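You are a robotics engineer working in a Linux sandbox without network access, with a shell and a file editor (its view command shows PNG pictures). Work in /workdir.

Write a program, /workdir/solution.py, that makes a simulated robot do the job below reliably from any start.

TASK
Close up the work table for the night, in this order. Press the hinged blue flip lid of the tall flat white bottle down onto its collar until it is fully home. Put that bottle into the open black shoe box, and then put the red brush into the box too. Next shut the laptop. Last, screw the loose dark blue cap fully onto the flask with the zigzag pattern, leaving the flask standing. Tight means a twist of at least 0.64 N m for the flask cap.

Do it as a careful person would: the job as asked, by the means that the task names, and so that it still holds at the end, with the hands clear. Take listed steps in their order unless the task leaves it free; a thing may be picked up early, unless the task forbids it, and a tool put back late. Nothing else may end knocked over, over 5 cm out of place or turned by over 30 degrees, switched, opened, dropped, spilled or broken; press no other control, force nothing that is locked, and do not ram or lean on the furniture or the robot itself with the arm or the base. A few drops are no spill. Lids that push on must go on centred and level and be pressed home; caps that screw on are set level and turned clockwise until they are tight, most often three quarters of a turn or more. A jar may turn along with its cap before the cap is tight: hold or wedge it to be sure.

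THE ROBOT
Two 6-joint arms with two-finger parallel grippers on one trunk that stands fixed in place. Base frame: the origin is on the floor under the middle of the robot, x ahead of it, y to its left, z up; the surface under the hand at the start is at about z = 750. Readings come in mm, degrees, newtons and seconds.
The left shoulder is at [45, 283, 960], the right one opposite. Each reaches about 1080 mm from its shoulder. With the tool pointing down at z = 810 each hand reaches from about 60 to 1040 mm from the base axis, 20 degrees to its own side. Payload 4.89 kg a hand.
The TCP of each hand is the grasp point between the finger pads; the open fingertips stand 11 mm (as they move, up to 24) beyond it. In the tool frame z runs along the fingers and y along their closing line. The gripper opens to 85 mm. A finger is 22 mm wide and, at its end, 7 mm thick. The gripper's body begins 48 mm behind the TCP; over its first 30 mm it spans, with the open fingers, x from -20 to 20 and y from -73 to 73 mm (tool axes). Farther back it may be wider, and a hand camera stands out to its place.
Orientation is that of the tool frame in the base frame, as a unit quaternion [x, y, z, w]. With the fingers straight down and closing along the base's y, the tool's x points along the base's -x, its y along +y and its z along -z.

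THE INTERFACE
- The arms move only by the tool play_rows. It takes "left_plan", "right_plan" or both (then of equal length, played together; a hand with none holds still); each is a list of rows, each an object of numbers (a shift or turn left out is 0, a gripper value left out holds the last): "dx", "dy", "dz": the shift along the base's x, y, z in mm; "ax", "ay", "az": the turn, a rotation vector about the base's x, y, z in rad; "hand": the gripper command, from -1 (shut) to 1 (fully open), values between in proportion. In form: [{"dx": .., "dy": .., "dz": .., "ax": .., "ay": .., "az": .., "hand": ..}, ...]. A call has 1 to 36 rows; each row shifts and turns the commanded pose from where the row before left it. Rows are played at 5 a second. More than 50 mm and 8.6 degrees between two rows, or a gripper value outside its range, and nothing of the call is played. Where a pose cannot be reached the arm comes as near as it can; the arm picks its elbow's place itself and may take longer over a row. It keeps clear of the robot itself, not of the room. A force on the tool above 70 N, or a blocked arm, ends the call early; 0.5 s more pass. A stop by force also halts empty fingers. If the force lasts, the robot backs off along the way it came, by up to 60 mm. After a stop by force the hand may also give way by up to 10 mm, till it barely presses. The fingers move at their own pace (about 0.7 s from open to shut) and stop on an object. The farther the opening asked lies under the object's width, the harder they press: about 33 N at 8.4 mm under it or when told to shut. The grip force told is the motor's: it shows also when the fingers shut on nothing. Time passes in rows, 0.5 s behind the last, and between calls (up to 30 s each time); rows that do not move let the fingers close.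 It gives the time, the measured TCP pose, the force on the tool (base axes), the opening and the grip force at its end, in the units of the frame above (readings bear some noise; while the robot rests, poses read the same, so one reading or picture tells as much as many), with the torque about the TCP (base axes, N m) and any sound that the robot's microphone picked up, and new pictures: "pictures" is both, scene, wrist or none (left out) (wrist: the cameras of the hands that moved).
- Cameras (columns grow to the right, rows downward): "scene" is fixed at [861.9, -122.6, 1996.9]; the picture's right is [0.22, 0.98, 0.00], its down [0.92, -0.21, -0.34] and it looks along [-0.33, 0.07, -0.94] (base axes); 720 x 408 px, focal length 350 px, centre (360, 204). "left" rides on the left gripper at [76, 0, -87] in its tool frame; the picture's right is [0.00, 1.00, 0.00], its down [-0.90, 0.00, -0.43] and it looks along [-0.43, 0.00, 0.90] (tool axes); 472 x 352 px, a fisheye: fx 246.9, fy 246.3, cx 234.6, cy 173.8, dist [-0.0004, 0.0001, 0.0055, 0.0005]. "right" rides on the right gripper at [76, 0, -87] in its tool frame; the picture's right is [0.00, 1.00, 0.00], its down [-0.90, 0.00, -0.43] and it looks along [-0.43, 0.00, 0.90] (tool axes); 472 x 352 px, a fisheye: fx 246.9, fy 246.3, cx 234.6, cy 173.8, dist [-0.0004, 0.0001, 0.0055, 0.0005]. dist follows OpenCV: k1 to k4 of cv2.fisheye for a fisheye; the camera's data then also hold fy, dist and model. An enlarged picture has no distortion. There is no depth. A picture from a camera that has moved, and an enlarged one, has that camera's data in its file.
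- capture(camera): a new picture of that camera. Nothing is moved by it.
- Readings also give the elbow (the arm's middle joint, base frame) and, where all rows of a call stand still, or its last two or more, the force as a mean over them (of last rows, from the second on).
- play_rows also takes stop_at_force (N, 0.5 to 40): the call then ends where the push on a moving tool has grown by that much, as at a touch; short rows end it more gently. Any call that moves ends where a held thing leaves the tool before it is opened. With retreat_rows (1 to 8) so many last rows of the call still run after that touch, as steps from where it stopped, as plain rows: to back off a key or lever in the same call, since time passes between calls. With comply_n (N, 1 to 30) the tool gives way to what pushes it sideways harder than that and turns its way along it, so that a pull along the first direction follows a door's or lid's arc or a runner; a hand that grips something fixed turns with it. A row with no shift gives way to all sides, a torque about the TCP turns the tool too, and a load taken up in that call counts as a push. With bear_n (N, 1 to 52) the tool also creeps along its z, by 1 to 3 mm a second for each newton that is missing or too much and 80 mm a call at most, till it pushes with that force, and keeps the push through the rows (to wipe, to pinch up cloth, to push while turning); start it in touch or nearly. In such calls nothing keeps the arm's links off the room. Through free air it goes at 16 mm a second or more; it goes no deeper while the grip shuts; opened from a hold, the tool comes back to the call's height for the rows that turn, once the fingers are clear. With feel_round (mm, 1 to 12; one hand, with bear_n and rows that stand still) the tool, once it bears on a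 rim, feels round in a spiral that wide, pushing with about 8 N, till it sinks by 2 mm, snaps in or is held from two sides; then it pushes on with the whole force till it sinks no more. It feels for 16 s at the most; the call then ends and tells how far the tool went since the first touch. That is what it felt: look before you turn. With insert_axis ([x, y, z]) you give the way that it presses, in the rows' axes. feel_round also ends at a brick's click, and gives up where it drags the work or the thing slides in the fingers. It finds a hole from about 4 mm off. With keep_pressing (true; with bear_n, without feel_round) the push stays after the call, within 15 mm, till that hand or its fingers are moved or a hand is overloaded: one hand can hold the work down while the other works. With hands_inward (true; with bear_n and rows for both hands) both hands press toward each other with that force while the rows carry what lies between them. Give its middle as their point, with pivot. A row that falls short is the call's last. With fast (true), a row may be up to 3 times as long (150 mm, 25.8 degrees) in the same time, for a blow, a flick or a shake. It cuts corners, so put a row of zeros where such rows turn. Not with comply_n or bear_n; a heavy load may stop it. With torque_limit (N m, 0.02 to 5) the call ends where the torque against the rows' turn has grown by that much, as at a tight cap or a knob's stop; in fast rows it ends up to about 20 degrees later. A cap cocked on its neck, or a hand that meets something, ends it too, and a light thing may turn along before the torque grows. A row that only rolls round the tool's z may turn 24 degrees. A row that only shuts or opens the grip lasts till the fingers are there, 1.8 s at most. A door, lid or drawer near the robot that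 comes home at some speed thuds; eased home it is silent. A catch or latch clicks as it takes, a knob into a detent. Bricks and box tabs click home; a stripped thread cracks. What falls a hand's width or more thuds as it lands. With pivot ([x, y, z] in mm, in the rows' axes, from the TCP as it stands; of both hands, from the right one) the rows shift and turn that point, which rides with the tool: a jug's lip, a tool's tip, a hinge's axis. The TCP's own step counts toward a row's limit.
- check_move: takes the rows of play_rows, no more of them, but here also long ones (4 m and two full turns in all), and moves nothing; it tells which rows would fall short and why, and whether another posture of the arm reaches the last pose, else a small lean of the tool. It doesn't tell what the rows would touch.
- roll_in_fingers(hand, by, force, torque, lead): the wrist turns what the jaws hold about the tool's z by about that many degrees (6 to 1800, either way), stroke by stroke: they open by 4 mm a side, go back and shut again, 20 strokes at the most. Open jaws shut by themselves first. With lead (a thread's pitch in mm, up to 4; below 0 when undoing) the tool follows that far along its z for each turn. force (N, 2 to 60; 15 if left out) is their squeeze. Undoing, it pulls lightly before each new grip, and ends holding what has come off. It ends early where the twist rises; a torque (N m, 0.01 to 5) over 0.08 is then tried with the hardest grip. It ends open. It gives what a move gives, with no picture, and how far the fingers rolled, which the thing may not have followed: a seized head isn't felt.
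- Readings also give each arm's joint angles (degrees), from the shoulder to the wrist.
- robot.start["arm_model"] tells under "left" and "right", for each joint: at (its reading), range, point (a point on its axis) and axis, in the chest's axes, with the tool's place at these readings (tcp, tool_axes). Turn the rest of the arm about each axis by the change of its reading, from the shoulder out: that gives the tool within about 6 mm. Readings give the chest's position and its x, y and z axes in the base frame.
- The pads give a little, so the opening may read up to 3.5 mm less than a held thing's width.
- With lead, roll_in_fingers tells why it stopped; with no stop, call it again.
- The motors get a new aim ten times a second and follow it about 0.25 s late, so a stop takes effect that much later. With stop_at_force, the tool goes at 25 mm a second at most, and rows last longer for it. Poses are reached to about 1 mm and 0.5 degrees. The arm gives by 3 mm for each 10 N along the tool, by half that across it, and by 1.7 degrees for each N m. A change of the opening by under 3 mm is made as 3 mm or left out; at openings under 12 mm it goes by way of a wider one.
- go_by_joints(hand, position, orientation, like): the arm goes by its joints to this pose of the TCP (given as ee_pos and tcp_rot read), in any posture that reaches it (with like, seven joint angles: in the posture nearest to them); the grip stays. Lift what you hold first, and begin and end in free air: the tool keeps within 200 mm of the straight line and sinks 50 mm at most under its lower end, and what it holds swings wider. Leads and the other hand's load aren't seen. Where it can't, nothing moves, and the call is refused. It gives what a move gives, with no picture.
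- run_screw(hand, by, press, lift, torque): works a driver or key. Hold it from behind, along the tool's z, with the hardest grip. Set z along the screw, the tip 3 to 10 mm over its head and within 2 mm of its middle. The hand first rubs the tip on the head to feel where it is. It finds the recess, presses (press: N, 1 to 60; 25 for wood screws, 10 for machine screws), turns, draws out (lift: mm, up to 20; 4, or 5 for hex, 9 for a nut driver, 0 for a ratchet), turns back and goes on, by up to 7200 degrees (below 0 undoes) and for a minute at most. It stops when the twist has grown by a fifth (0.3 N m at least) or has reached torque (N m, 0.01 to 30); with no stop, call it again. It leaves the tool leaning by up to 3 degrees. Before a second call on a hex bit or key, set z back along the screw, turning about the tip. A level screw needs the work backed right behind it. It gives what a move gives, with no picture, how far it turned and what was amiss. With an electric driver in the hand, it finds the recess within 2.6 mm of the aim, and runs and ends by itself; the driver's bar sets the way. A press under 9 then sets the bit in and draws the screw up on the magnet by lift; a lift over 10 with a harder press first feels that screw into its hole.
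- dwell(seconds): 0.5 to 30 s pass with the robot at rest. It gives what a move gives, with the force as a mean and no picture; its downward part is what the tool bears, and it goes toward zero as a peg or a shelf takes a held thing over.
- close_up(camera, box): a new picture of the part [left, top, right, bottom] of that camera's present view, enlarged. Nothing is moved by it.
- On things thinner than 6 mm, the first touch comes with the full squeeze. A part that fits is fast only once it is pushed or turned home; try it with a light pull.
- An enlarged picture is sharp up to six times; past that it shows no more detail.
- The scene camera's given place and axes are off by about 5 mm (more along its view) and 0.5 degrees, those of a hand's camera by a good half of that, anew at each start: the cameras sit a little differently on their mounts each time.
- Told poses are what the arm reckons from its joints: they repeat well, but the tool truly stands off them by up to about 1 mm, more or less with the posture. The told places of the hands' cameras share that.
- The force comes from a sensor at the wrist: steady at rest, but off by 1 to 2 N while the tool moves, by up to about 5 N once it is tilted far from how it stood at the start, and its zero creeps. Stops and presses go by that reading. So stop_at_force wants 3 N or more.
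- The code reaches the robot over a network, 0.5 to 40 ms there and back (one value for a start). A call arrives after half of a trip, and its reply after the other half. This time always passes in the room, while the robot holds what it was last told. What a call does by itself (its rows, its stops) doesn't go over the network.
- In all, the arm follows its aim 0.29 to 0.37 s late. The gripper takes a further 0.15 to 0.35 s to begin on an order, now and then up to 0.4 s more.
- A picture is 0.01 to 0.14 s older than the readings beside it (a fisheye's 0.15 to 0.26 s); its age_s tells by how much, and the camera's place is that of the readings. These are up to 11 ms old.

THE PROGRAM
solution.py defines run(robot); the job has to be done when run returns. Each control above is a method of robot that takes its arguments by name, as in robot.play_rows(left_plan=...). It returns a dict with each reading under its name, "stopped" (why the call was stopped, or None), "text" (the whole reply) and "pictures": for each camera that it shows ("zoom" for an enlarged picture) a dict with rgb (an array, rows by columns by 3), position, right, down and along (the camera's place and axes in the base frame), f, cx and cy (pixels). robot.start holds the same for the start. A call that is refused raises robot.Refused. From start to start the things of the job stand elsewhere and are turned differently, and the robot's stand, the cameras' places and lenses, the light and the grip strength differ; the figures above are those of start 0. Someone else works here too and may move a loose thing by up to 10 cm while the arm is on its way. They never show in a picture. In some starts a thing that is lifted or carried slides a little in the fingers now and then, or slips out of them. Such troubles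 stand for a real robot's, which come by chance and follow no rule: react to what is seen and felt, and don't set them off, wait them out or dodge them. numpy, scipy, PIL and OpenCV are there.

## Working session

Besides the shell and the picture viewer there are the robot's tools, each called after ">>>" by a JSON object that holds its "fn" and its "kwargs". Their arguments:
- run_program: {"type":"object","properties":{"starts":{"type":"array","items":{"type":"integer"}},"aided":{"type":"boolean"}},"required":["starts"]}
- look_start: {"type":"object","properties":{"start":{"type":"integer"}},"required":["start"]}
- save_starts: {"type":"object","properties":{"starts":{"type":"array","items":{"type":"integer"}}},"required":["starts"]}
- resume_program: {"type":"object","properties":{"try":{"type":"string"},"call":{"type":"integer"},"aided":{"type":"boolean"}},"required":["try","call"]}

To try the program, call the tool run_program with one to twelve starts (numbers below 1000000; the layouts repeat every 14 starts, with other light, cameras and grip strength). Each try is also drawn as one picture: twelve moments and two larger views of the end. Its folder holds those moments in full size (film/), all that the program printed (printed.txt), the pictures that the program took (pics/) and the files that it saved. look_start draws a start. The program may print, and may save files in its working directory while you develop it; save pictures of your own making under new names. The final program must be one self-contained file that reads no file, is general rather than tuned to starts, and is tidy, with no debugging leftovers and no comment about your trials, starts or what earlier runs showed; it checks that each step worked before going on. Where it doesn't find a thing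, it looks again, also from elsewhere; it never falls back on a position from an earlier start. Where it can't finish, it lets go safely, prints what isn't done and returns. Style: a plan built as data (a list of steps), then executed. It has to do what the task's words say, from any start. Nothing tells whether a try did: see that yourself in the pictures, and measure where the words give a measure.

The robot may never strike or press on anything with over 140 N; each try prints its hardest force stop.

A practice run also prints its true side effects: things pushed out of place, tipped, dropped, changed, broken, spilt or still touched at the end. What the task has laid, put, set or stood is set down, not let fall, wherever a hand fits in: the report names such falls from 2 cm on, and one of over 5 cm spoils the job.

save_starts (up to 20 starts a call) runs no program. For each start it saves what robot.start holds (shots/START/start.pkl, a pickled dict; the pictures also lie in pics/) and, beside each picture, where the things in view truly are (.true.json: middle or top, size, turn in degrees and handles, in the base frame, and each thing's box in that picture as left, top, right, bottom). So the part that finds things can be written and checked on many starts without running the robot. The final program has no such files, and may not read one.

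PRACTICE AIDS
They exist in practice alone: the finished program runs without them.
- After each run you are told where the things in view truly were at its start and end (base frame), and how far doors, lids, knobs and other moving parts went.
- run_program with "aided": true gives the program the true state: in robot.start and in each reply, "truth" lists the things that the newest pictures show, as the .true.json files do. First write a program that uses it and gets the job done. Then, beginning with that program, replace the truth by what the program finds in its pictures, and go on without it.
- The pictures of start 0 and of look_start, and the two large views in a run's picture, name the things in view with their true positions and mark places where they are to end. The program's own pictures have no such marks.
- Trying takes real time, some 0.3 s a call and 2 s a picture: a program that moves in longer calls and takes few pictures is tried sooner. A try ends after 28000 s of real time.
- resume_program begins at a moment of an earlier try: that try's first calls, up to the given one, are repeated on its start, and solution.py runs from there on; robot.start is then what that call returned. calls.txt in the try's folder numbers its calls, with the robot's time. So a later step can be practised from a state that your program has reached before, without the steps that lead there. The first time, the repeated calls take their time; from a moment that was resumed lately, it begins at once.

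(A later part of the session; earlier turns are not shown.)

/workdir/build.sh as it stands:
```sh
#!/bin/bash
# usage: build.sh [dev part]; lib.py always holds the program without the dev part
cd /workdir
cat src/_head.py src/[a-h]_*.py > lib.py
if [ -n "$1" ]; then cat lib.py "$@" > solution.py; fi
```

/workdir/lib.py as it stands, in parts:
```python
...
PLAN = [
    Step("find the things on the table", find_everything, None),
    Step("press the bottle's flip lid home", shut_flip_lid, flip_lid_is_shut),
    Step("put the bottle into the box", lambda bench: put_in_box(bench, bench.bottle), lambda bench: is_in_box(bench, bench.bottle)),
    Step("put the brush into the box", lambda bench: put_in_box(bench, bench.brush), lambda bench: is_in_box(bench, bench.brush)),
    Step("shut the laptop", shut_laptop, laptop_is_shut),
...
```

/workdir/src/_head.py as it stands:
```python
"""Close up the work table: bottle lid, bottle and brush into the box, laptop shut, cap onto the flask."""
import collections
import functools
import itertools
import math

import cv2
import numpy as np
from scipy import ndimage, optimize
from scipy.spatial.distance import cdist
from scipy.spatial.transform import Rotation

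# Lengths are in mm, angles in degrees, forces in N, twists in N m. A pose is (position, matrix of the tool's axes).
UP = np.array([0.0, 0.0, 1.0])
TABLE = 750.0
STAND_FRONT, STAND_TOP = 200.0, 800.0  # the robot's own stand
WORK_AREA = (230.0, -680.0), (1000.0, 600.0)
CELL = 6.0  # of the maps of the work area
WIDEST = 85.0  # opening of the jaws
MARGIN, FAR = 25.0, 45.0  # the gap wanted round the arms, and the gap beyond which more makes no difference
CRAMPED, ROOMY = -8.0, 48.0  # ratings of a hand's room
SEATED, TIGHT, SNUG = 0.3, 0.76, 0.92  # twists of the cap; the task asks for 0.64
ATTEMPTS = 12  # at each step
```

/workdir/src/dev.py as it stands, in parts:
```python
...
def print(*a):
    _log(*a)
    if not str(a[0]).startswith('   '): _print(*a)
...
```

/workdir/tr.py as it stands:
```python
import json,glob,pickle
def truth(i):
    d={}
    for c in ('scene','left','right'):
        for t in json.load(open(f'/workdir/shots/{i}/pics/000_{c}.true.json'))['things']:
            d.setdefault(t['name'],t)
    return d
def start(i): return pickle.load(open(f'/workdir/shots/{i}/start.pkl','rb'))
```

>>> {"fn": "run_program", "kwargs": {"starts": [100,101,102,103,104,105,106,107,108,109,110,111], "aided": false}}

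```text
start 100: the program ran to its end; ended at 642 s after 345 calls; force stops 0; side effects: none; picture: runs/046_start100/film.png
truly, at the start (base frame, mm): cream cleaner flip lid middle [496.0, -111.0, 974.0], turned to 110.0 degrees (shut 0.0, open 150.0); cream cleaner middle [488.0, -140.0, 853.0], turned -15.0 degrees; shoe box middle [509.0, 306.0, 808.0], turned -146.0 degrees; red sole brush middle [676.0, 9.0, 770.0], turned 78.0 degrees; laptop lid middle [728.0, 268.0, 866.0], turned to 111.0 degrees (shut 0.0, open 111.0); zigzag-patterned flask middle [412.0, -243.0, 850.0], turned -95.0 degrees; foam cleaner pump middle [646.0, 77.0, 908.0], slid to -0.0 (shut 0.0, open 13.0); pump collar middle [650.0, 79.0, 823.0], turned -60.0 degrees; steel bowl middle [687.0, -144.0, 798.0], turned 90.0 degrees; flask cap middle [450.0, -350.0, 761.0], turned 90.0 degrees; foam cleaner bottle middle [650.0, 79.0, 812.0], turned -60.0 degrees; narrow detail brush middle [682.0, -327.0, 755.0], turned 107.0 degrees; stiff nylon shoe brush middle [675.0, -408.0, 768.0], turned 99.0 degrees
truly, at the end (base frame, mm): cream cleaner flip lid middle [424.0, 253.0, 964.0], turned to -0.0 degrees (shut 0.0, open 150.0); cream cleaner middle [424.0, 253.0, 857.0], turned -56.0 degrees; shoe box middle [509.0, 306.0, 808.0], turned -146.0 degrees; red sole brush middle [548.0, 334.0, 774.0], turned -57.0 degrees; laptop lid middle [873.0, 228.0, 771.0], turned to -0.0 degrees (shut 0.0, open 111.0); zigzag-patterned flask middle [414.0, -242.0, 850.0], turned -94.0 degrees
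truly, parts that move: cream cleaner flip lid turns from 0 (shut) to 150 (open) degrees: 110 at the start, -0 to 110 on the way, -0 at the end; laptop lid turns from 0 (shut) to 111 (open) degrees: 111 at the start, -0 to 111 on the way, -0 at the end; foam cleaner pump slides from 0 (shut) to 13 (open) mm: -0 at the start, -0 to -0 on the way, -0 at the end; tongue of the black right trainer turns from 0 (shut) to 50 (open) degrees: -0 at the start, -0 to -0 on the way, -0 at the end; tongue of the black left trainer turns from 0 (shut) to 50 (open) degrees: -0 at the start, -0 to -0 on the way, -0 at the end; laptop grave key slides from 0 (shut) to 2 (open) mm: -0 at the start, -0 to -0 on the way, -0 at the end; laptop one key slides from 0 (shut) to 2 (open) mm: -0 at the start, -0 to -0 on the way, -0 at the end; laptop two key slides from 0 (shut) to 2 (open) mm: -0 at the start, -0 to -0 on the way, -0 at the end
1. find the things on the table
2. press the bottle's flip lid home
  the flip lid was pressed down to +0.5 mm from home
3. put the bottle into the box
4. put the brush into the box
5. shut the laptop
  the laptop's lid was pressed down to +1.7 mm from shut
6. screw the cap onto the flask
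  the cap met a twist of 0.92 N m after 350 degrees
7. take the hands clear
Done.

start 101: the program ran to its end; ended at 676 s after 349 calls; force stops 0; side effects: none; picture: runs/046_start101/film.png
truly, at the start (base frame, mm): cream cleaner flip lid middle [499.0, -156.0, 974.0], turned to 110.0 degrees (shut 0.0, open 150.0); cream cleaner middle [471.0, -168.0, 853.0], turned -66.0 degrees; shoe box middle [433.0, 177.0, 808.0], turned -104.0 degrees; red sole brush middle [676.0, 9.0, 770.0], turned 78.0 degrees; laptop lid middle [728.0, 268.0, 866.0], turned to 111.0 degrees (shut 0.0, open 111.0); zigzag-patterned flask middle [345.0, -115.0, 850.0], turned -173.0 degrees; foam cleaner pump middle [646.0, 77.0, 908.0], slid to -0.0 (shut 0.0, open 13.0); steel bowl middle [687.0, -144.0, 798.0], turned 90.0 degrees; pump collar middle [650.0, 79.0, 823.0], turned -60.0 degrees; flask cap middle [450.0, -350.0, 761.0], turned 90.0 degrees; narrow detail brush middle [682.0, -327.0, 755.0], turned 107.0 degrees
truly, at the end (base frame, mm): cream cleaner flip lid middle [408.0, 81.0, 964.0], turned to -0.0 degrees (shut 0.0, open 150.0); cream cleaner middle [409.0, 82.0, 857.0], turned -15.0 degrees; shoe box middle [433.0, 177.0, 808.0], turned -104.0 degrees; red sole brush middle [444.0, 219.0, 774.0], turned -15.0 degrees; laptop lid middle [873.0, 228.0, 771.0], turned to -0.0 degrees (shut 0.0, open 111.0); zigzag-patterned flask middle [345.0, -115.0, 850.0], turned 179.0 degrees
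truly, parts that move: cream cleaner flip lid turns from 0 (shut) to 150 (open) degrees: 110 at the start, -0 to 110 on the way, -0 at the end; laptop lid turns from 0 (shut) to 111 (open) degrees: 111 at the start, -0 to 111 on the way, -0 at the end; foam cleaner pump slides from 0 (shut) to 13 (open) mm: -0 at the start, -0 to -0 on the way, -0 at the end; laptop esc key slides from 0 (shut) to 2 (open) mm: -0 at the start, -0 to -0 on the way, -0 at the end; laptop f one key slides from 0 (shut) to 2 (open) mm: -0 at the start, -0 to -0 on the way, -0 at the end; laptop f two key slides from 0 (shut) to 2 (open) mm: -0 at the start, -0 to -0 on the way, -0 at the end; laptop grave key slides from 0 (shut) to 2 (open) mm: -0 at the start, -0 to -0 on the way, -0 at the end; laptop one key slides from 0 (shut) to 2 (open) mm: -0 at the start, -0 to -0 on the way, -0 at the end
1. find the things on the table
2. press the bottle's flip lid home
  the flip lid was pressed down to +0.0 mm from home
3. put the bottle into the box
4. put the brush into the box
5. shut the laptop
  the laptop's lid was pressed down to +2.4 mm from shut
6. screw the cap onto the flask
  the cap met a twist of 0.76 N m after 356 degrees
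7. take the hands clear
Done.

start 102: the program ran to its end; ended at 678 s after 371 calls; force stops 0; side effects: none; picture: runs/046_start102/film.png
truly, at the start (base frame, mm): cream cleaner flip lid middle [431.0, 109.0, 974.0], turned to 110.0 degrees (shut 0.0, open 150.0); cream cleaner middle [431.0, 79.0, 853.0], turned -1.0 degrees; shoe box middle [429.0, 289.0, 808.0], turned 103.0 degrees; red sole brush middle [676.0, 59.0, 770.0], turned 78.0 degrees; laptop lid middle [728.0, 318.0, 866.0], turned to 111.0 degrees (shut 0.0, open 111.0); zigzag-patterned flask middle [436.0, -89.0, 850.0], turned -26.0 degrees; foam cleaner pump middle [646.0, 127.0, 908.0], slid to -0.0 (shut 0.0, open 13.0); steel bowl middle [687.0, -94.0, 798.0], turned 90.0 degrees; pump collar middle [650.0, 129.0, 823.0], turned -60.0 degrees; flask cap middle [450.0, -300.0, 761.0], turned 90.0 degrees; foam cleaner bottle middle [650.0, 129.0, 812.0], turned -60.0 degrees; narrow detail brush middle [682.0, -277.0, 755.0], turned 107.0 degrees
truly, at the end (base frame, mm): cream cleaner flip lid middle [408.0, 385.0, 964.0], turned to -0.0 degrees (shut 0.0, open 150.0); cream cleaner middle [408.0, 385.0, 857.0], turned 13.0 degrees; shoe box middle [429.0, 289.0, 808.0], turned 103.0 degrees; red sole brush middle [437.0, 251.0, 774.0], turned -167.0 degrees; laptop lid middle [873.0, 278.0, 771.0], turned to -0.0 degrees (shut 0.0, open 111.0); zigzag-patterned flask middle [434.0, -89.0, 850.0], turned -32.0 degrees
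truly, parts that move: cream cleaner flip lid turns from 0 (shut) to 150 (open) degrees: 110 at the start, -0 to 110 on the way, -0 at the end; laptop lid turns from 0 (shut) to 111 (open) degrees: 111 at the start, -0 to 111 on the way, -0 at the end; foam cleaner pump slides from 0 (shut) to 13 (open) mm: -0 at the start, -0 to -0 on the way, -0 at the end; tongue of the black right trainer turns from 0 (shut) to 50 (open) degrees: -0 at the start, -0 to -0 on the way, -0 at the end; tongue of the black left trainer turns from 0 (shut) to 50 (open) degrees: -0 at the start, -0 to -0 on the way, -0 at the end; laptop esc key slides from 0 (shut) to 2 (open) mm: -0 at the start, -0 to -0 on the way, -0 at the end; laptop f one key slides from 0 (shut) to 2 (open) mm: -0 at the start, -0 to -0 on the way, -0 at the end; laptop grave key slides from 0 (shut) to 2 (open) mm: -0 at the start, -0 to -0 on the way, -0 at the end
1. find the things on the table
2. press the bottle's flip lid home
  the flip lid was pressed down to +0.2 mm from home
3. put the bottle into the box
4. put the brush into the box
5. shut the laptop
  the laptop's lid was pressed down to +1.8 mm from shut
6. screw the cap onto the flask
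  the cap met a twist of 0.76 N m after 356 degrees
7. take the hands clear
Done.

start 103: the program ran to its end; ended at 651 s after 359 calls; force stops 0; side effects: none; picture: runs/046_start103/film.png
truly, at the start (base frame, mm): cream cleaner flip lid middle [389.0, -5.0, 974.0], turned to 110.0 degrees (shut 0.0, open 150.0); cream cleaner middle [415.0, 11.0, 853.0], turned 121.0 degrees; shoe box middle [397.0, 332.0, 808.0], turned -172.0 degrees; red sole brush middle [676.0, 9.0, 770.0], turned 78.0 degrees; laptop lid middle [728.0, 268.0, 866.0], turned to 111.0 degrees (shut 0.0, open 111.0); zigzag-patterned flask middle [376.0, -235.0, 850.0], turned -119.0 degrees; foam cleaner pump middle [646.0, 77.0, 908.0], slid to -0.0 (shut 0.0, open 13.0); pump collar middle [650.0, 79.0, 823.0], turned -60.0 degrees; steel bowl middle [687.0, -144.0, 798.0], turned 90.0 degrees; flask cap middle [450.0, -350.0, 761.0], turned 90.0 degrees
truly, at the end (base frame, mm): cream cleaner flip lid middle [296.0, 318.0, 964.0], turned to -0.0 degrees (shut 0.0, open 150.0); cream cleaner middle [296.0, 318.0, 857.0], turned 98.0 degrees; shoe box middle [397.0, 332.0, 808.0], turned -172.0 degrees; red sole brush middle [436.0, 339.0, 774.0], turned 98.0 degrees; laptop lid middle [873.0, 228.0, 771.0], turned to -0.0 degrees (shut 0.0, open 111.0); zigzag-patterned flask middle [375.0, -234.0, 850.0], turned -120.0 degrees
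truly, parts that move: cream cleaner flip lid turns from 0 (shut) to 150 (open) degrees: 110 at the start, -0 to 110 on the way, -0 at the end; laptop lid turns from 0 (shut) to 111 (open) degrees: 111 at the start, -0 to 111 on the way, -0 at the end; foam cleaner pump slides from 0 (shut) to 13 (open) mm: -0 at the start, -0 to -0 on the way, -0 at the end; tongue of the black right trainer turns from 0 (shut) to 50 (open) degrees: -0 at the start, -0 to -0 on the way, -0 at the end; tongue of the black left trainer turns from 0 (shut) to 50 (open) degrees: -0 at the start, -0 to -0 on the way, -0 at the end; laptop f two key slides from 0 (shut) to 2 (open) mm: -0 at the start, -0 to -0 on the way, -0 at the end; laptop grave key slides from 0 (shut) to 2 (open) mm: -0 at the start, -0 to -0 on the way, -0 at the end; laptop one key slides from 0 (shut) to 2 (open) mm: -0 at the start, -0 to -0 on the way, -0 at the end
1. find the things on the table
2. press the bottle's flip lid home
  the flip lid was pressed down to +0.3 mm from home
3. put the bottle into the box
4. put the brush into the box
  the brush is no longer where it was
5. shut the laptop
  the laptop's lid was pressed down to +1.8 mm from shut
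6. screw the cap onto the flask
  the cap met a twist of 0.92 N m after 352 degrees
7. take the hands clear
Done.

start 104: the program ran to its end; ended at 717 s after 354 calls; force stops 0; side effects: none; picture: runs/046_start104/film.png
truly, at the start (base frame, mm): cream cleaner flip lid middle [504.0, -11.0, 974.0], turned to 110.0 degrees (shut 0.0, open 150.0); cream cleaner middle [534.0, -11.0, 853.0], turned 90.0 degrees; shoe box middle [596.0, 355.0, 808.0], turned 90.0 degrees; red sole brush middle [676.0, -41.0, 770.0], turned 78.0 degrees; laptop lid middle [728.0, 218.0, 866.0], turned to 111.0 degrees (shut 0.0, open 111.0); zigzag-patterned flask middle [392.0, -107.0, 850.0], turned -31.0 degrees; foam cleaner pump middle [646.0, 27.0, 908.0], slid to -0.0 (shut 0.0, open 13.0); pump collar middle [650.0, 29.0, 823.0], turned -60.0 degrees; steel bowl middle [687.0, -194.0, 798.0], turned 90.0 degrees; foam cleaner bottle middle [650.0, 29.0, 812.0], turned -60.0 degrees; flask cap middle [450.0, -400.0, 761.0], turned 90.0 degrees
truly, at the end (base frame, mm): cream cleaner flip lid middle [598.0, 458.0, 964.0], turned to -0.0 degrees (shut 0.0, open 150.0); cream cleaner middle [598.0, 458.0, 857.0], turned -1.0 degrees; shoe box middle [596.0, 355.0, 808.0], turned 90.0 degrees; red sole brush middle [597.0, 308.0, 774.0], turned 179.0 degrees; laptop lid middle [873.0, 178.0, 771.0], turned to -0.0 degrees (shut 0.0, open 111.0); zigzag-patterned flask middle [392.0, -107.0, 850.0], turned -43.0 degrees
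truly, parts that move: cream cleaner flip lid turns from 0 (shut) to 150 (open) degrees: 110 at the start, -0 to 110 on the way, -0 at the end; laptop lid turns from 0 (shut) to 111 (open) degrees: 111 at the start, -0 to 111 on the way, -0 at the end; foam cleaner pump slides from 0 (shut) to 13 (open) mm: -0 at the start, -0 to -0 on the way, -0 at the end; tongue of the black right trainer turns from 0 (shut) to 50 (open) degrees: -0 at the start, -0 to -0 on the way, -0 at the end; laptop grave key slides from 0 (shut) to 2 (open) mm: -0 at the start, -0 to -0 on the way, -0 at the end; laptop ctrl key slides from 0 (shut) to 2 (open) mm: -0 at the start, -0 to -0 on the way, -0 at the end; laptop tab key slides from 0 (shut) to 2 (open) mm: -0 at the start, -0 to -0 on the way, -0 at the end; tongue of the black left trainer turns from 0 (shut) to 50 (open) degrees: -0 at the start, -0 to -0 on the way, -0 at the end
1. find the things on the table
2. press the bottle's flip lid home
  the flip lid was pressed down to -0.5 mm from home
3. put the bottle into the box
4. put the brush into the box
5. shut the laptop
  the laptop's lid was pressed down to +0.7 mm from shut
6. screw the cap onto the flask
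  the cap met a twist of 0.92 N m after 362 degrees
7. take the hands clear
Done.

start 105: the program ran to its end; ended at 2834 s after 1895 calls; force stops 0; side effects: shoe box tipped; shoe box was pushed out of place; picture: runs/046_start105/film.png
truly, at the start (base frame, mm): cream cleaner flip lid middle [309.0, 92.0, 974.0], turned to 110.0 degrees (shut 0.0, open 150.0); cream cleaner middle [339.0, 94.0, 853.0], turned 93.0 degrees; shoe box middle [398.0, 338.0, 808.0], turned -44.0 degrees; red sole brush middle [676.0, 9.0, 770.0], turned 78.0 degrees; laptop lid middle [728.0, 268.0, 866.0], turned to 111.0 degrees (shut 0.0, open 111.0); zigzag-patterned flask middle [470.0, -91.0, 850.0], turned -54.0 degrees; foam cleaner pump middle [646.0, 77.0, 908.0], slid to -0.0 (shut 0.0, open 13.0); pump collar middle [650.0, 79.0, 823.0], turned -60.0 degrees; foam cleaner bottle middle [650.0, 79.0, 812.0], turned -60.0 degrees
truly, at the end (base frame, mm): red sole brush middle [676.0, 9.0, 770.0], turned 78.0 degrees; laptop lid middle [728.0, 268.0, 866.0], turned to 111.0 degrees (shut 0.0, open 111.0); zigzag-patterned flask middle [470.0, -91.0, 850.0], turned -54.0 degrees
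truly, parts that move: cream cleaner flip lid turns from 0 (shut) to 150 (open) degrees: 110 at the start, -0 to 110 on the way, 0 at the end; laptop lid turns from 0 (shut) to 111 (open) degrees: 111 at the start, 111 to 111 on the way, 111 at the end; foam cleaner pump slides from 0 (shut) to 13 (open) mm: -0 at the start, -0 to -0 on the way, -0 at the end; tongue of the black right trainer turns from 0 (shut) to 50 (open) degrees: -0 at the start, -0 to -0 on the way, -0 at the end; tongue of the black left trainer turns from 0 (shut) to 50 (open) degrees: -0 at the start, -0 to -0 on the way, -0 at the end; laptop esc key slides from 0 (shut) to 2 (open) mm: -0 at the start, -0 to -0 on the way, -0 at the end; laptop f one key slides from 0 (shut) to 2 (open) mm: -0 at the start, -0 to -0 on the way, -0 at the end; laptop f two key slides from 0 (shut) to 2 (open) mm: -0 at the start, -0 to -0 on the way, -0 at the end
1. find the things on the table
2. press the bottle's flip lid home
  the flip lid was pressed down to +0.2 mm from home
3. put the bottle into the box
  the bottle could not be lowered all the way
  the left arm was stopped on its way
  the box cannot be seen clearly
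  the box cannot be seen clearly
  the box cannot be seen clearly
  the box cannot be seen clearly
  the box cannot be seen clearly
  the box cannot be seen clearly
  the box cannot be seen clearly
  the box cannot be seen clearly
  the box cannot be seen clearly
  the box cannot be seen clearly
Not done: put the bottle into the box; put the brush into the box; shut the laptop; screw the cap onto the flask

start 106: the program ran to its end; ended at 666 s after 333 calls; force stops 0; side effects: none; picture: runs/046_start106/film.png
truly, at the start (base frame, mm): cream cleaner flip lid middle [545.0, -30.0, 974.0], turned to 110.0 degrees (shut 0.0, open 150.0); cream cleaner middle [570.0, -13.0, 853.0], turned 123.0 degrees; shoe box middle [538.0, 328.0, 808.0], turned 130.0 degrees; red sole brush middle [726.0, 9.0, 770.0], turned 78.0 degrees; laptop lid middle [778.0, 268.0, 866.0], turned to 111.0 degrees (shut 0.0, open 111.0); zigzag-patterned flask middle [434.0, -146.0, 850.0], turned -143.0 degrees; foam cleaner pump middle [696.0, 77.0, 908.0], slid to -0.0 (shut 0.0, open 13.0); pump collar middle [700.0, 79.0, 823.0], turned -60.0 degrees
truly, at the end (base frame, mm): cream cleaner flip lid middle [475.0, 405.0, 964.0], turned to -0.0 degrees (shut 0.0, open 150.0); cream cleaner middle [475.0, 405.0, 857.0], turned 37.0 degrees; shoe box middle [538.0, 328.0, 808.0], turned 130.0 degrees; red sole brush middle [567.0, 290.0, 774.0], turned -141.0 degrees; laptop lid middle [923.0, 228.0, 771.0], turned to -0.0 degrees (shut 0.0, open 111.0); zigzag-patterned flask middle [434.0, -146.0, 850.0], turned -142.0 degrees
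truly, parts that move: cream cleaner flip lid turns from 0 (shut) to 150 (open) degrees: 110 at the start, -0 to 110 on the way, -0 at the end; laptop lid turns from 0 (shut) to 111 (open) degrees: 111 at the start, -0 to 111 on the way, -0 at the end; foam cleaner pump slides from 0 (shut) to 13 (open) mm: -0 at the start, -0 to -0 on the way, -0 at the end; tongue of the black right trainer turns from 0 (shut) to 50 (open) degrees: -0 at the start, -0 to -0 on the way, -0 at the end; tongue of the black left trainer turns from 0 (shut) to 50 (open) degrees: -0 at the start, -0 to -0 on the way, -0 at the end; laptop esc key slides from 0 (shut) to 2 (open) mm: -0 at the start, -0 to -0 on the way, -0 at the end; laptop f one key slides from 0 (shut) to 2 (open) mm: -0 at the start, -0 to -0 on the way, -0 at the end; laptop f two key slides from 0 (shut) to 2 (open) mm: -0 at the start, -0 to -0 on the way, -0 at the end
1. find the things on the table
2. press the bottle's flip lid home
  the flip lid was pressed down to +0.2 mm from home
3. put the bottle into the box
4. put the brush into the box
5. shut the laptop
  the laptop's lid was pressed down to +1.6 mm from shut
6. screw the cap onto the flask
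  the cap met a twist of 0.92 N m after 351 degrees
7. take the hands clear
Done.

start 107: the program ran to its end; ended at 627 s after 342 calls; force stops 0; side effects: none; picture: runs/046_start107/film.png
truly, at the start (base frame, mm): cream cleaner flip lid middle [325.0, 116.0, 974.0], turned to 110.0 degrees (shut 0.0, open 150.0); cream cleaner middle [296.0, 125.0, 853.0], turned -107.0 degrees; shoe box middle [529.0, 395.0, 808.0], turned 167.0 degrees; red sole brush middle [676.0, 59.0, 770.0], turned 78.0 degrees; laptop lid middle [728.0, 318.0, 866.0], turned to 111.0 degrees (shut 0.0, open 111.0); zigzag-patterned flask middle [474.0, -95.0, 850.0], turned -126.0 degrees; foam cleaner pump middle [646.0, 127.0, 908.0], slid to -0.0 (shut 0.0, open 13.0); pump collar middle [650.0, 129.0, 823.0], turned -60.0 degrees
truly, at the end (base frame, mm): cream cleaner flip lid middle [431.0, 418.0, 964.0], turned to -0.0 degrees (shut 0.0, open 150.0); cream cleaner middle [430.0, 418.0, 857.0], turned 78.0 degrees; shoe box middle [529.0, 395.0, 808.0], turned 167.0 degrees; red sole brush middle [567.0, 387.0, 774.0], turned -103.0 degrees; laptop lid middle [873.0, 278.0, 771.0], turned to -0.0 degrees (shut 0.0, open 111.0); zigzag-patterned flask middle [472.0, -95.0, 850.0], turned -132.0 degrees
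truly, parts that move: cream cleaner flip lid turns from 0 (shut) to 150 (open) degrees: 110 at the start, -0 to 110 on the way, -0 at the end; laptop lid turns from 0 (shut) to 111 (open) degrees: 111 at the start, -0 to 111 on the way, -0 at the end; foam cleaner pump slides from 0 (shut) to 13 (open) mm: -0 at the start, -0 to -0 on the way, -0 at the end; tongue of the black right trainer turns from 0 (shut) to 50 (open) degrees: -0 at the start, -0 to -0 on the way, -0 at the end; tongue of the black left trainer turns from 0 (shut) to 50 (open) degrees: -0 at the start, -0 to -0 on the way, -0 at the end; laptop grave key slides from 0 (shut) to 2 (open) mm: -0 at the start, -0 to -0 on the way, -0 at the end; laptop one key slides from 0 (shut) to 2 (open) mm: -0 at the start, -0 to -0 on the way, -0 at the end; laptop tab key slides from 0 (shut) to 2 (open) mm: -0 at the start, -0 to -0 on the way, -0 at the end
1. find the things on the table
2. press the bottle's flip lid home
  the flip lid was pressed down to -0.1 mm from home
3. put the bottle into the box
4. put the brush into the box
5. shut the laptop
  the laptop's lid was pressed down to +1.3 mm from shut
6. screw the cap onto the flask
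  the cap met a twist of 0.76 N m after 354 degrees
7. take the hands clear
Done.

start 108: the program ran to its end; ended at 1669 s after 1129 calls; force stops 0; side effects: cream cleaner is still touched; cream cleaner lid is still touched; picture: runs/046_start108/film.png
truly, at the start (base frame, mm): cream cleaner flip lid middle [373.0, -214.0, 974.0], turned to 110.0 degrees (shut 0.0, open 150.0); cream cleaner middle [343.0, -220.0, 853.0], turned -78.0 degrees; shoe box middle [428.0, 386.0, 808.0], turned -39.0 degrees; red sole brush middle [676.0, 9.0, 770.0], turned 78.0 degrees; laptop lid middle [728.0, 268.0, 866.0], turned to 111.0 degrees (shut 0.0, open 111.0); zigzag-patterned flask middle [434.0, -89.0, 850.0], turned -152.0 degrees; foam cleaner pump middle [646.0, 77.0, 908.0], slid to -0.0 (shut 0.0, open 13.0); pump collar middle [650.0, 79.0, 823.0], turned -60.0 degrees; foam cleaner bottle middle [650.0, 79.0, 812.0], turned -60.0 degrees
truly, at the end (base frame, mm): cream cleaner flip lid middle [139.0, -243.0, 820.0], turned to 0.0 degrees (shut 0.0, open 150.0); cream cleaner middle [242.0, -228.0, 795.0], turned -82.0 degrees; shoe box middle [428.0, 386.0, 808.0], turned -39.0 degrees; red sole brush middle [676.0, 9.0, 770.0], turned 78.0 degrees; laptop lid middle [728.0, 268.0, 866.0], turned to 111.0 degrees (shut 0.0, open 111.0); zigzag-patterned flask middle [434.0, -89.0, 850.0], turned -152.0 degrees
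truly, parts that move: cream cleaner flip lid turns from 0 (shut) to 150 (open) degrees: 110 at the start, -0 to 110 on the way, 0 at the end; laptop lid turns from 0 (shut) to 111 (open) degrees: 111 at the start, 111 to 111 on the way, 111 at the end; foam cleaner pump slides from 0 (shut) to 13 (open) mm: -0 at the start, -0 to -0 on the way, -0 at the end; tongue of the black right trainer turns from 0 (shut) to 50 (open) degrees: -0 at the start, -0 to -0 on the way, -0 at the end; tongue of the black left trainer turns from 0 (shut) to 50 (open) degrees: -0 at the start, -0 to -0 on the way, -0 at the end; laptop esc key slides from 0 (shut) to 2 (open) mm: -0 at the start, -0 to -0 on the way, -0 at the end; laptop f one key slides from 0 (shut) to 2 (open) mm: -0 at the start, -0 to -0 on the way, -0 at the end; laptop f two key slides from 0 (shut) to 2 (open) mm: -0 at the start, -0 to -0 on the way, -0 at the end
1. find the things on the table
2. press the bottle's flip lid home
  the flip lid was pressed down to -0.1 mm from home
3. put the bottle into the box
  the bottle slipped out of the fingers
  the bottle cannot be found
  the bottle cannot be found
  the bottle cannot be found
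  the bottle cannot be found
  the bottle cannot be found
  the bottle cannot be found
  the bottle cannot be found
  the bottle cannot be found
  the bottle cannot be found
  the bottle cannot be found
  the bottle cannot be found
Not done: put the bottle into the box; put the brush into the box; shut the laptop; screw the cap onto the flask

start 109: the program ran to its end; ended at 652 s after 345 calls; force stops 0; side effects: none; picture: runs/046_start109/film.png
truly, at the start (base frame, mm): cream cleaner flip lid middle [481.0, -114.0, 974.0], turned to 110.0 degrees (shut 0.0, open 150.0); cream cleaner middle [463.0, -139.0, 853.0], turned -36.0 degrees; shoe box middle [497.0, 350.0, 808.0], turned -56.0 degrees; red sole brush middle [618.0, 124.0, 770.0], turned 97.0 degrees; laptop lid middle [778.0, 218.0, 866.0], turned to 111.0 degrees (shut 0.0, open 111.0); zigzag-patterned flask middle [467.0, -489.0, 850.0], turned -102.0 degrees; foam cleaner pump middle [696.0, 27.0, 908.0], slid to -0.0 (shut 0.0, open 13.0); pump collar middle [700.0, 29.0, 823.0], turned -60.0 degrees
truly, at the end (base frame, mm): cream cleaner flip lid middle [551.0, 264.0, 964.0], turned to -0.0 degrees (shut 0.0, open 150.0); cream cleaner middle [551.0, 264.0, 857.0], turned 34.0 degrees; shoe box middle [497.0, 350.0, 808.0], turned -56.0 degrees; red sole brush middle [469.0, 389.0, 774.0], turned 34.0 degrees; laptop lid middle [923.0, 178.0, 771.0], turned to -0.0 degrees (shut 0.0, open 111.0); zigzag-patterned flask middle [466.0, -487.0, 850.0], turned -111.0 degrees; flask cap middle [466.0, -487.0, 962.0], turned -24.0 degrees
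truly, parts that move: cream cleaner flip lid turns from 0 (shut) to 150 (open) degrees: 110 at the start, -0 to 110 on the way, -0 at the end; laptop lid turns from 0 (shut) to 111 (open) degrees: 111 at the start, -0 to 111 on the way, -0 at the end; foam cleaner pump slides from 0 (shut) to 13 (open) mm: -0 at the start, -0 to -0 on the way, -0 at the end; laptop grave key slides from 0 (shut) to 2 (open) mm: -0 at the start, -0 to -0 on the way, -0 at the end; laptop tab key slides from 0 (shut) to 2 (open) mm: -0 at the start, -0 to -0 on the way, -0 at the end; laptop caps key slides from 0 (shut) to 2 (open) mm: -0 at the start, -0 to -0 on the way, -0 at the end; laptop shift key slides from 0 (shut) to 2 (open) mm: -0 at the start, -0 to -0 on the way, -0 at the end; laptop ctrl key slides from 0 (shut) to 2 (open) mm: -0 at the start, -0 to -0 on the way, -0 at the end
1. find the things on the table
2. press the bottle's flip lid home
  the flip lid was pressed down to +0.1 mm from home
3. put the bottle into the box
4. put the brush into the box
5. shut the laptop
  the laptop's lid was pressed down to +2.1 mm from shut
6. screw the cap onto the flask
  the cap met a twist of 0.76 N m after 356 degrees
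7. take the hands clear
Done.

start 110: the program ran to its end; ended at 627 s after 352 calls; force stops 0; side effects: none; picture: runs/046_start110/film.png
truly, at the start (base frame, mm): cream cleaner flip lid middle [328.0, -4.0, 974.0], turned to 110.0 degrees (shut 0.0, open 150.0); cream cleaner middle [345.0, 21.0, 853.0], turned 146.0 degrees; shoe box middle [505.0, 381.0, 808.0], turned 146.0 degrees; red sole brush middle [676.0, 9.0, 770.0], turned 78.0 degrees; laptop lid middle [728.0, 268.0, 866.0], turned to 111.0 degrees (shut 0.0, open 111.0); zigzag-patterned flask middle [515.0, -148.0, 850.0], turned 91.0 degrees; foam cleaner pump middle [646.0, 77.0, 908.0], slid to -0.0 (shut 0.0, open 13.0); pump collar middle [650.0, 79.0, 823.0], turned -60.0 degrees; steel bowl middle [687.0, -144.0, 798.0], turned 90.0 degrees
truly, at the end (base frame, mm): cream cleaner flip lid middle [421.0, 438.0, 964.0], turned to -0.0 degrees (shut 0.0, open 150.0); cream cleaner middle [421.0, 437.0, 857.0], turned -124.0 degrees; shoe box middle [505.0, 381.0, 808.0], turned 146.0 degrees; red sole brush middle [536.0, 360.0, 774.0], turned -125.0 degrees; laptop lid middle [873.0, 228.0, 771.0], turned to -0.0 degrees (shut 0.0, open 111.0); zigzag-patterned flask middle [515.0, -149.0, 850.0], turned 87.0 degrees
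truly, parts that move: cream cleaner flip lid turns from 0 (shut) to 150 (open) degrees: 110 at the start, -0 to 110 on the way, -0 at the end; laptop lid turns from 0 (shut) to 111 (open) degrees: 111 at the start, -0 to 111 on the way, -0 at the end; foam cleaner pump slides from 0 (shut) to 13 (open) mm: -0 at the start, -0 to -0 on the way, -0 at the end; tongue of the black right trainer turns from 0 (shut) to 50 (open) degrees: -0 at the start, -0 to -0 on the way, -0 at the end; tongue of the black left trainer turns from 0 (shut) to 50 (open) degrees: -0 at the start, -0 to -0 on the way, -0 at the end; laptop grave key slides from 0 (shut) to 2 (open) mm: -0 at the start, -0 to -0 on the way, -0 at the end; laptop one key slides from 0 (shut) to 2 (open) mm: -0 at the start, -0 to -0 on the way, -0 at the end; laptop two key slides from 0 (shut) to 2 (open) mm: -0 at the start, -0 to -0 on the way, -0 at the end
1. find the things on the table
2. press the bottle's flip lid home
  the flip lid was pressed down to +0.2 mm from home
3. put the bottle into the box
4. put the brush into the box
5. shut the laptop
  the laptop's lid was pressed down to +1.7 mm from shut
6. screw the cap onto the flask
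  the cap met a twist of 0.92 N m after 356 degrees
7. take the hands clear
Done.

start 111: the program ran to its end; ended at 649 s after 344 calls; force stops 0; side effects: none; picture: runs/046_start111/film.png
truly, at the start (base frame, mm): cream cleaner flip lid middle [512.0, 210.0, 974.0], turned to 110.0 degrees (shut 0.0, open 150.0); cream cleaner middle [508.0, 180.0, 853.0], turned -7.0 degrees; shoe box middle [472.0, 423.0, 808.0], turned 159.0 degrees; red sole brush middle [726.0, 9.0, 770.0], turned 78.0 degrees; laptop lid middle [778.0, 268.0, 866.0], turned to 111.0 degrees (shut 0.0, open 111.0); zigzag-patterned flask middle [497.0, -146.0, 850.0], turned -86.0 degrees; foam cleaner pump middle [696.0, 77.0, 908.0], slid to -0.0 (shut 0.0, open 13.0); pump collar middle [700.0, 79.0, 823.0], turned -60.0 degrees
truly, at the end (base frame, mm): cream cleaner flip lid middle [377.0, 460.0, 964.0], turned to -0.0 degrees (shut 0.0, open 150.0); cream cleaner middle [377.0, 460.0, 857.0], turned 70.0 degrees; shoe box middle [472.0, 423.0, 808.0], turned 159.0 degrees; red sole brush middle [516.0, 406.0, 774.0], turned -110.0 degrees; laptop lid middle [923.0, 228.0, 771.0], turned to -0.0 degrees (shut 0.0, open 111.0); zigzag-patterned flask middle [495.0, -146.0, 850.0], turned -96.0 degrees
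truly, parts that move: cream cleaner flip lid turns from 0 (shut) to 150 (open) degrees: 110 at the start, -0 to 110 on the way, -0 at the end; laptop lid turns from 0 (shut) to 111 (open) degrees: 111 at the start, -0 to 111 on the way, -0 at the end; foam cleaner pump slides from 0 (shut) to 13 (open) mm: -0 at the start, -0 to -0 on the way, -0 at the end; tongue of the black right trainer turns from 0 (shut) to 50 (open) degrees: -0 at the start, -0 to -0 on the way, -0 at the end; tongue of the black left trainer turns from 0 (shut) to 50 (open) degrees: -0 at the start, -0 to -0 on the way, -0 at the end; laptop tab key slides from 0 (shut) to 2 (open) mm: -0 at the start, -0 to -0 on the way, -0 at the end; laptop caps key slides from 0 (shut) to 2 (open) mm: -0 at the start, -0 to -0 on the way, -0 at the end; laptop shift key slides from 0 (shut) to 2 (open) mm: -0 at the start, -0 to -0 on the way, -0 at the end
1. find the things on the table
2. press the bottle's flip lid home
  the flip lid was pressed down to +0.7 mm from home
3. put the bottle into the box
4. put the brush into the box
5. shut the laptop
  the laptop's lid was pressed down to +2.7 mm from shut
6. screw the cap onto the flask
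  the cap met a twist of 0.92 N m after 358 degrees
7. take the hands clear
Done.
```

View /workdir/runs/046_start105/film.png

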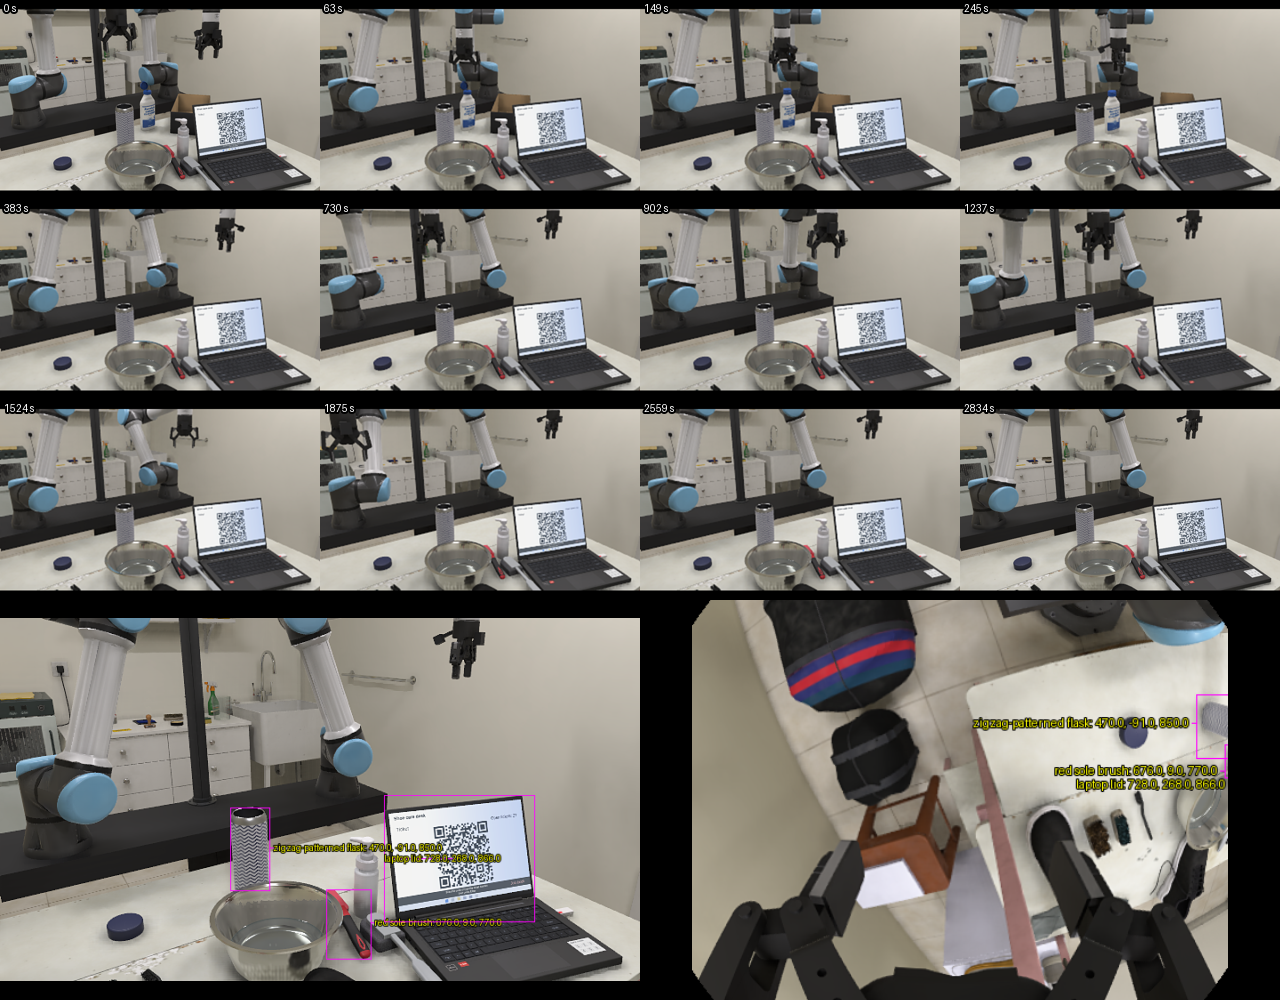

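```bash
cd /workdir; cp lib.py tmp/v046.py; ls runs/046_start105 | head; sed -n 60,110p runs/046_start105/calls.txt | cut -c1-220
```

```text
calls.txt
film
film.png
pics
printed.txt
solution.py
60 117.1 s capture
61 121.3 s play_rows
62 122.3 s dwell
63 122.4 s capture
64 125.9 s play_rows
65 126.9 s dwell
66 126.9 s capture
67 131.2 s play_rows
68 132.2 s dwell
69 132.2 s capture
70 135.9 s play_rows
71 136.9 s dwell
72 136.9 s capture
73 139.1 s play_rows
74 140.1 s dwell
75 140.1 s capture
76 144.4 s play_rows
77 145.4 s dwell
78 145.4 s capture
79 149.1 s play_rows
80 150.1 s dwell
81 150.1 s capture
82 156.2 s play_rows
83 157.2 s dwell
84 157.2 s capture
85 159.0 s play_rows
86 160.1 s dwell
87 160.1 s capture
88 161.9 s play_rows
89 162.9 s dwell
90 162.9 s capture
91 164.8 s play_rows
92 165.8 s dwell
93 165.8 s capture
94 167.6 s play_rows
95 168.6 s dwell
96 168.6 s capture
97 171.1 s play_rows
98 172.1 s play_rows
99 172.9 s play_rows
100 179.8 s play_rows
101 183.1 s play_rows
102 184.1 s play_rows
103 185.1 s play_rows
104 186.5 s play_rows
105 194.6 s play_rows
106 197.1 s play_rows
107 198.0 s play_rows
108 199.1 s play_rows
109 200.3 s play_rows
110 202.5 s play_rows
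```

```bash
cd /workdir; sed -n 110,165p runs/046_start105/calls.txt | cut -c1-220 | paste - - - ; ls runs/046_start105/pics | head -80 | tr '\n' ' '; ls runs/046_start105/film; cat tmp/resume.py tmp/x1_fall.py; cat tmp/dv.sh
```

```text
110 202.5 s play_rows	111 206.1 s play_rows	112 207.5 s play_rows
113 208.5 s dwell	114 208.5 s capture	115 212.2 s play_rows
116 213.2 s dwell	117 213.2 s capture	118 217.5 s play_rows
119 218.5 s dwell	120 218.5 s capture	121 220.3 s play_rows
122 221.3 s dwell	123 221.3 s capture	124 225.0 s play_rows
125 226.0 s dwell	126 226.0 s capture	127 230.3 s play_rows
128 231.3 s dwell	129 231.3 s capture	130 234.7 s play_rows
131 235.7 s dwell	132 235.7 s capture	133 240.0 s play_rows
134 241.0 s dwell	135 241.0 s capture	136 244.9 s play_rows
137 245.9 s dwell	138 245.9 s capture	139 254.8 s play_rows
140 255.8 s dwell	141 255.8 s capture	142 257.7 s play_rows
143 258.7 s dwell	144 258.7 s capture	145 260.6 s play_rows
146 261.6 s dwell	147 261.6 s capture	148 263.4 s play_rows
149 264.4 s dwell	150 264.4 s capture	151 266.3 s play_rows
152 267.3 s dwell	153 267.3 s capture	154 269.4 s play_rows
155 270.6 s play_rows	156 271.4 s play_rows	157 272.9 s play_rows
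158 281.0 s play_rows	159 285.3 s play_rows	160 289.7 s play_rows
161 290.6 s play_rows	162 291.8 s play_rows	163 294.0 s play_rows
164 297.1 s play_rows	165 298.2 s play_rows	
000_left.json 000_left.png 000_right.json 000_right.png 000_scene.json 000_scene.png 005_right.json 005_right.png 008_right.json 008_right.png 012_right.json 012_right.png 015_right.json 015_right.png 019_right.json 019_right.png 024_left.json 024_left.png 028_left.json 028_left.png 031_left.json 031_left.png 035_left.json 035_left.png 038_left.json 038_left.png 042_left.json 042_left.png 046_left.json 046_left.png 050_left.json 050_left.png 056_right.json 056_right.png 061_right.json 061_right.png 073_left.json 073_left.png 076_left.json 076_left.png 080_left.json 080_left.png 083_left.json 083_left.png 087_left.json 087_left.png 090_left.json 090_left.png 094_left.json 094_left.png 097_left.json 097_left.png 1001_right.json 1001_right.png 1004_right.json 1004_right.png 1007_right.json 1007_right.png 1012_left.json 1012_left.png 1015_left.json 1015_left.png 1018_left.json 1018_left.png 101_left.json 101_left.png 1021_left.json 1021_left.png 1024_left.json 1024_left.png 1027_left.json 1027_left.png 1030_left.json 1030_left.png 1033_left.json 1033_left.png 1037_right.json 1037_right.png 1040_right.json 1040_right.png 00_0s.png
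01_63s.png
02_149s.png
03_245s.png
04_383s.png
05_730s.png
06_902s.png
07_1237s.png
08_1524s.png
09_1875s.png
10_2559s.png
11_2834s.png

# ---- dev: resume harness
import sys as _sys; _sys.path.insert(0, '/workdir')
import tr as _tr
_run2 = run
def run(robot):
    st = dict(_tr.start(0)); pics = st['pictures']; first = Rig.__init__
    st0 = dict(st); st.update(robot.start); st['pictures'] = pics
    def init(self, r):
        class R: start = st0
        first(self, R); self.robot = r; self.state.update({k: v for k, v in st.items() if k != 'pictures'})
        for a in self.arms:
            a.model = Kinematics(st0['arm_model'][a.name], np.array(st['chest position']))
    Rig.__init__ = init
    for t in _tr_truth(robot): _T[t['name']] = t
    PLAN[1:] = STEPS
    _run2(robot)
def _tr_truth(robot): return robot.start.get('truth', [])

def _f(bench):
    bench.survey([t for t in bench.things if t is not bench.bottle])
    bench.bottle.place = np.array([*bench.arms[0].pose[0][:2], 0, 0]); bench.bottle.lost = True
    bench.box.place = np.array(BOX0, float)
ATTEMPTS = 3
PLAN[0] = Step('f', _f, None)
STEPS = [PLAN[2], PLAN[-1]]
BOX0=[429,289,103]
#!/bin/bash
# dv.sh RUN_START FROM TO : filtered dev log
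sed -n "/^${2:-1}\./,/^${3:-9}\./p" /workdir/runs/$1/dev.txt | grep -v "force on the tool changed" | sed 's/the commanded pose.*one//; s/ M \[[^]]*\]//; s/^ *//' | cut -c1-${W:-160}
```

```bash
cd /workdir; cat > tmp/x_short.py <<'EOF'
ATTEMPTS = 2
PLAN[3:-1] = []
EOF
./build.sh src/dev.py tmp/x_short.py; python3 - <<'EOF'
from PIL import Image
import glob
fs=sorted(glob.glob('/workdir/runs/046_start105/pics/*_left.png'), key=lambda f:int(f.split('/')[-1].split('_')[0]))
print([f.split('/')[-1] for f in fs[:40]])
EOF
```

```text
['000_left.png', '024_left.png', '028_left.png', '031_left.png', '035_left.png', '038_left.png', '042_left.png', '046_left.png', '050_left.png', '073_left.png', '076_left.png', '080_left.png', '083_left.png', '087_left.png', '090_left.png', '094_left.png', '097_left.png', '101_left.png', '105_left.png', '108_left.png', '111_left.png', '115_left.png', '118_left.png', '139_left.png', '142_left.png', '146_left.png', '149_left.png', '152_left.png', '156_left.png', '159_left.png', '162_left.png', '166_left.png', '169_left.png', '173_left.png', '176_left.png', '179_left.png', '182_left.png', '198_left.png', '201_left.png', '205_left.png']
```

>>> {"fn": "run_program", "kwargs": {"starts": [105,108], "aided": true}}

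```text
start 105: the program ran to its end; ended at 203 s after 124 calls; force stops 0; side effects: none; picture: runs/047_start105/film.png
truly, at the start (base frame, mm): cream cleaner flip lid middle [309.0, 92.0, 974.0], turned to 110.0 degrees (shut 0.0, open 150.0); cream cleaner middle [339.0, 94.0, 853.0], turned 93.0 degrees; shoe box middle [398.0, 338.0, 808.0], turned -44.0 degrees; red sole brush middle [676.0, 9.0, 770.0], turned 78.0 degrees; laptop lid middle [728.0, 268.0, 866.0], turned to 111.0 degrees (shut 0.0, open 111.0); zigzag-patterned flask middle [470.0, -91.0, 850.0], turned -54.0 degrees; foam cleaner pump middle [646.0, 77.0, 908.0], slid to -0.0 (shut 0.0, open 13.0); pump collar middle [650.0, 79.0, 823.0], turned -60.0 degrees; foam cleaner bottle middle [650.0, 79.0, 812.0], turned -60.0 degrees
truly, at the end (base frame, mm): cream cleaner flip lid middle [322.0, 407.0, 964.0], turned to -0.0 degrees (shut 0.0, open 150.0); cream cleaner middle [322.0, 406.0, 857.0], turned -135.0 degrees; shoe box middle [398.0, 338.0, 808.0], turned -44.0 degrees; red sole brush middle [676.0, 9.0, 770.0], turned 78.0 degrees; laptop lid middle [728.0, 268.0, 866.0], turned to 111.0 degrees (shut 0.0, open 111.0); zigzag-patterned flask middle [470.0, -91.0, 850.0], turned -54.0 degrees
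truly, parts that move: cream cleaner flip lid turns from 0 (shut) to 150 (open) degrees: 110 at the start, -0 to 110 on the way, -0 at the end; laptop lid turns from 0 (shut) to 111 (open) degrees: 111 at the start, 111 to 111 on the way, 111 at the end; foam cleaner pump slides from 0 (shut) to 13 (open) mm: -0 at the start, -0 to -0 on the way, -0 at the end; tongue of the black right trainer turns from 0 (shut) to 50 (open) degrees: -0 at the start, -0 to -0 on the way, -0 at the end; tongue of the black left trainer turns from 0 (shut) to 50 (open) degrees: -0 at the start, -0 to -0 on the way, -0 at the end; laptop esc key slides from 0 (shut) to 2 (open) mm: -0 at the start, -0 to -0 on the way, -0 at the end; laptop f one key slides from 0 (shut) to 2 (open) mm: -0 at the start, -0 to -0 on the way, -0 at the end; laptop f two key slides from 0 (shut) to 2 (open) mm: -0 at the start, -0 to -0 on the way, -0 at the end
1. find the things on the table
2. press the bottle's flip lid home
  the flip lid was pressed down to +0.3 mm from home
3. put the bottle into the box
4. take the hands clear
Done.

start 108: the program ran to its end; ended at 253 s after 129 calls; force stops 0; side effects: none; picture: runs/047_start108/film.png
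truly, at the start (base frame, mm): cream cleaner flip lid middle [373.0, -214.0, 974.0], turned to 110.0 degrees (shut 0.0, open 150.0); cream cleaner middle [343.0, -220.0, 853.0], turned -78.0 degrees; shoe box middle [428.0, 386.0, 808.0], turned -39.0 degrees; red sole brush middle [676.0, 9.0, 770.0], turned 78.0 degrees; laptop lid middle [728.0, 268.0, 866.0], turned to 111.0 degrees (shut 0.0, open 111.0); zigzag-patterned flask middle [434.0, -89.0, 850.0], turned -152.0 degrees; foam cleaner pump middle [646.0, 77.0, 908.0], slid to -0.0 (shut 0.0, open 13.0); pump collar middle [650.0, 79.0, 823.0], turned -60.0 degrees; foam cleaner bottle middle [650.0, 79.0, 812.0], turned -60.0 degrees
truly, at the end (base frame, mm): cream cleaner flip lid middle [350.0, 446.0, 964.0], turned to -0.0 degrees (shut 0.0, open 150.0); cream cleaner middle [351.0, 446.0, 857.0], turned -128.0 degrees; shoe box middle [428.0, 386.0, 808.0], turned -39.0 degrees; red sole brush middle [676.0, 9.0, 770.0], turned 78.0 degrees; laptop lid middle [728.0, 268.0, 866.0], turned to 111.0 degrees (shut 0.0, open 111.0); zigzag-patterned flask middle [434.0, -89.0, 850.0], turned -152.0 degrees
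truly, parts that move: cream cleaner flip lid turns from 0 (shut) to 150 (open) degrees: 110 at the start, -0 to 110 on the way, -0 at the end; laptop lid turns from 0 (shut) to 111 (open) degrees: 111 at the start, 111 to 111 on the way, 111 at the end; foam cleaner pump slides from 0 (shut) to 13 (open) mm: -0 at the start, -0 to -0 on the way, -0 at the end; tongue of the black right trainer turns from 0 (shut) to 50 (open) degrees: -0 at the start, -0 to -0 on the way, -0 at the end; tongue of the black left trainer turns from 0 (shut) to 50 (open) degrees: -0 at the start, -0 to -0 on the way, -0 at the end; laptop esc key slides from 0 (shut) to 2 (open) mm: -0 at the start, -0 to -0 on the way, -0 at the end; laptop f one key slides from 0 (shut) to 2 (open) mm: -0 at the start, -0 to -0 on the way, -0 at the end; laptop f two key slides from 0 (shut) to 2 (open) mm: -0 at the start, -0 to -0 on the way, -0 at the end
1. find the things on the table
2. press the bottle's flip lid home
  the flip lid was pressed down to -0.2 mm from home
3. put the bottle into the box
4. take the hands clear
Done.
```

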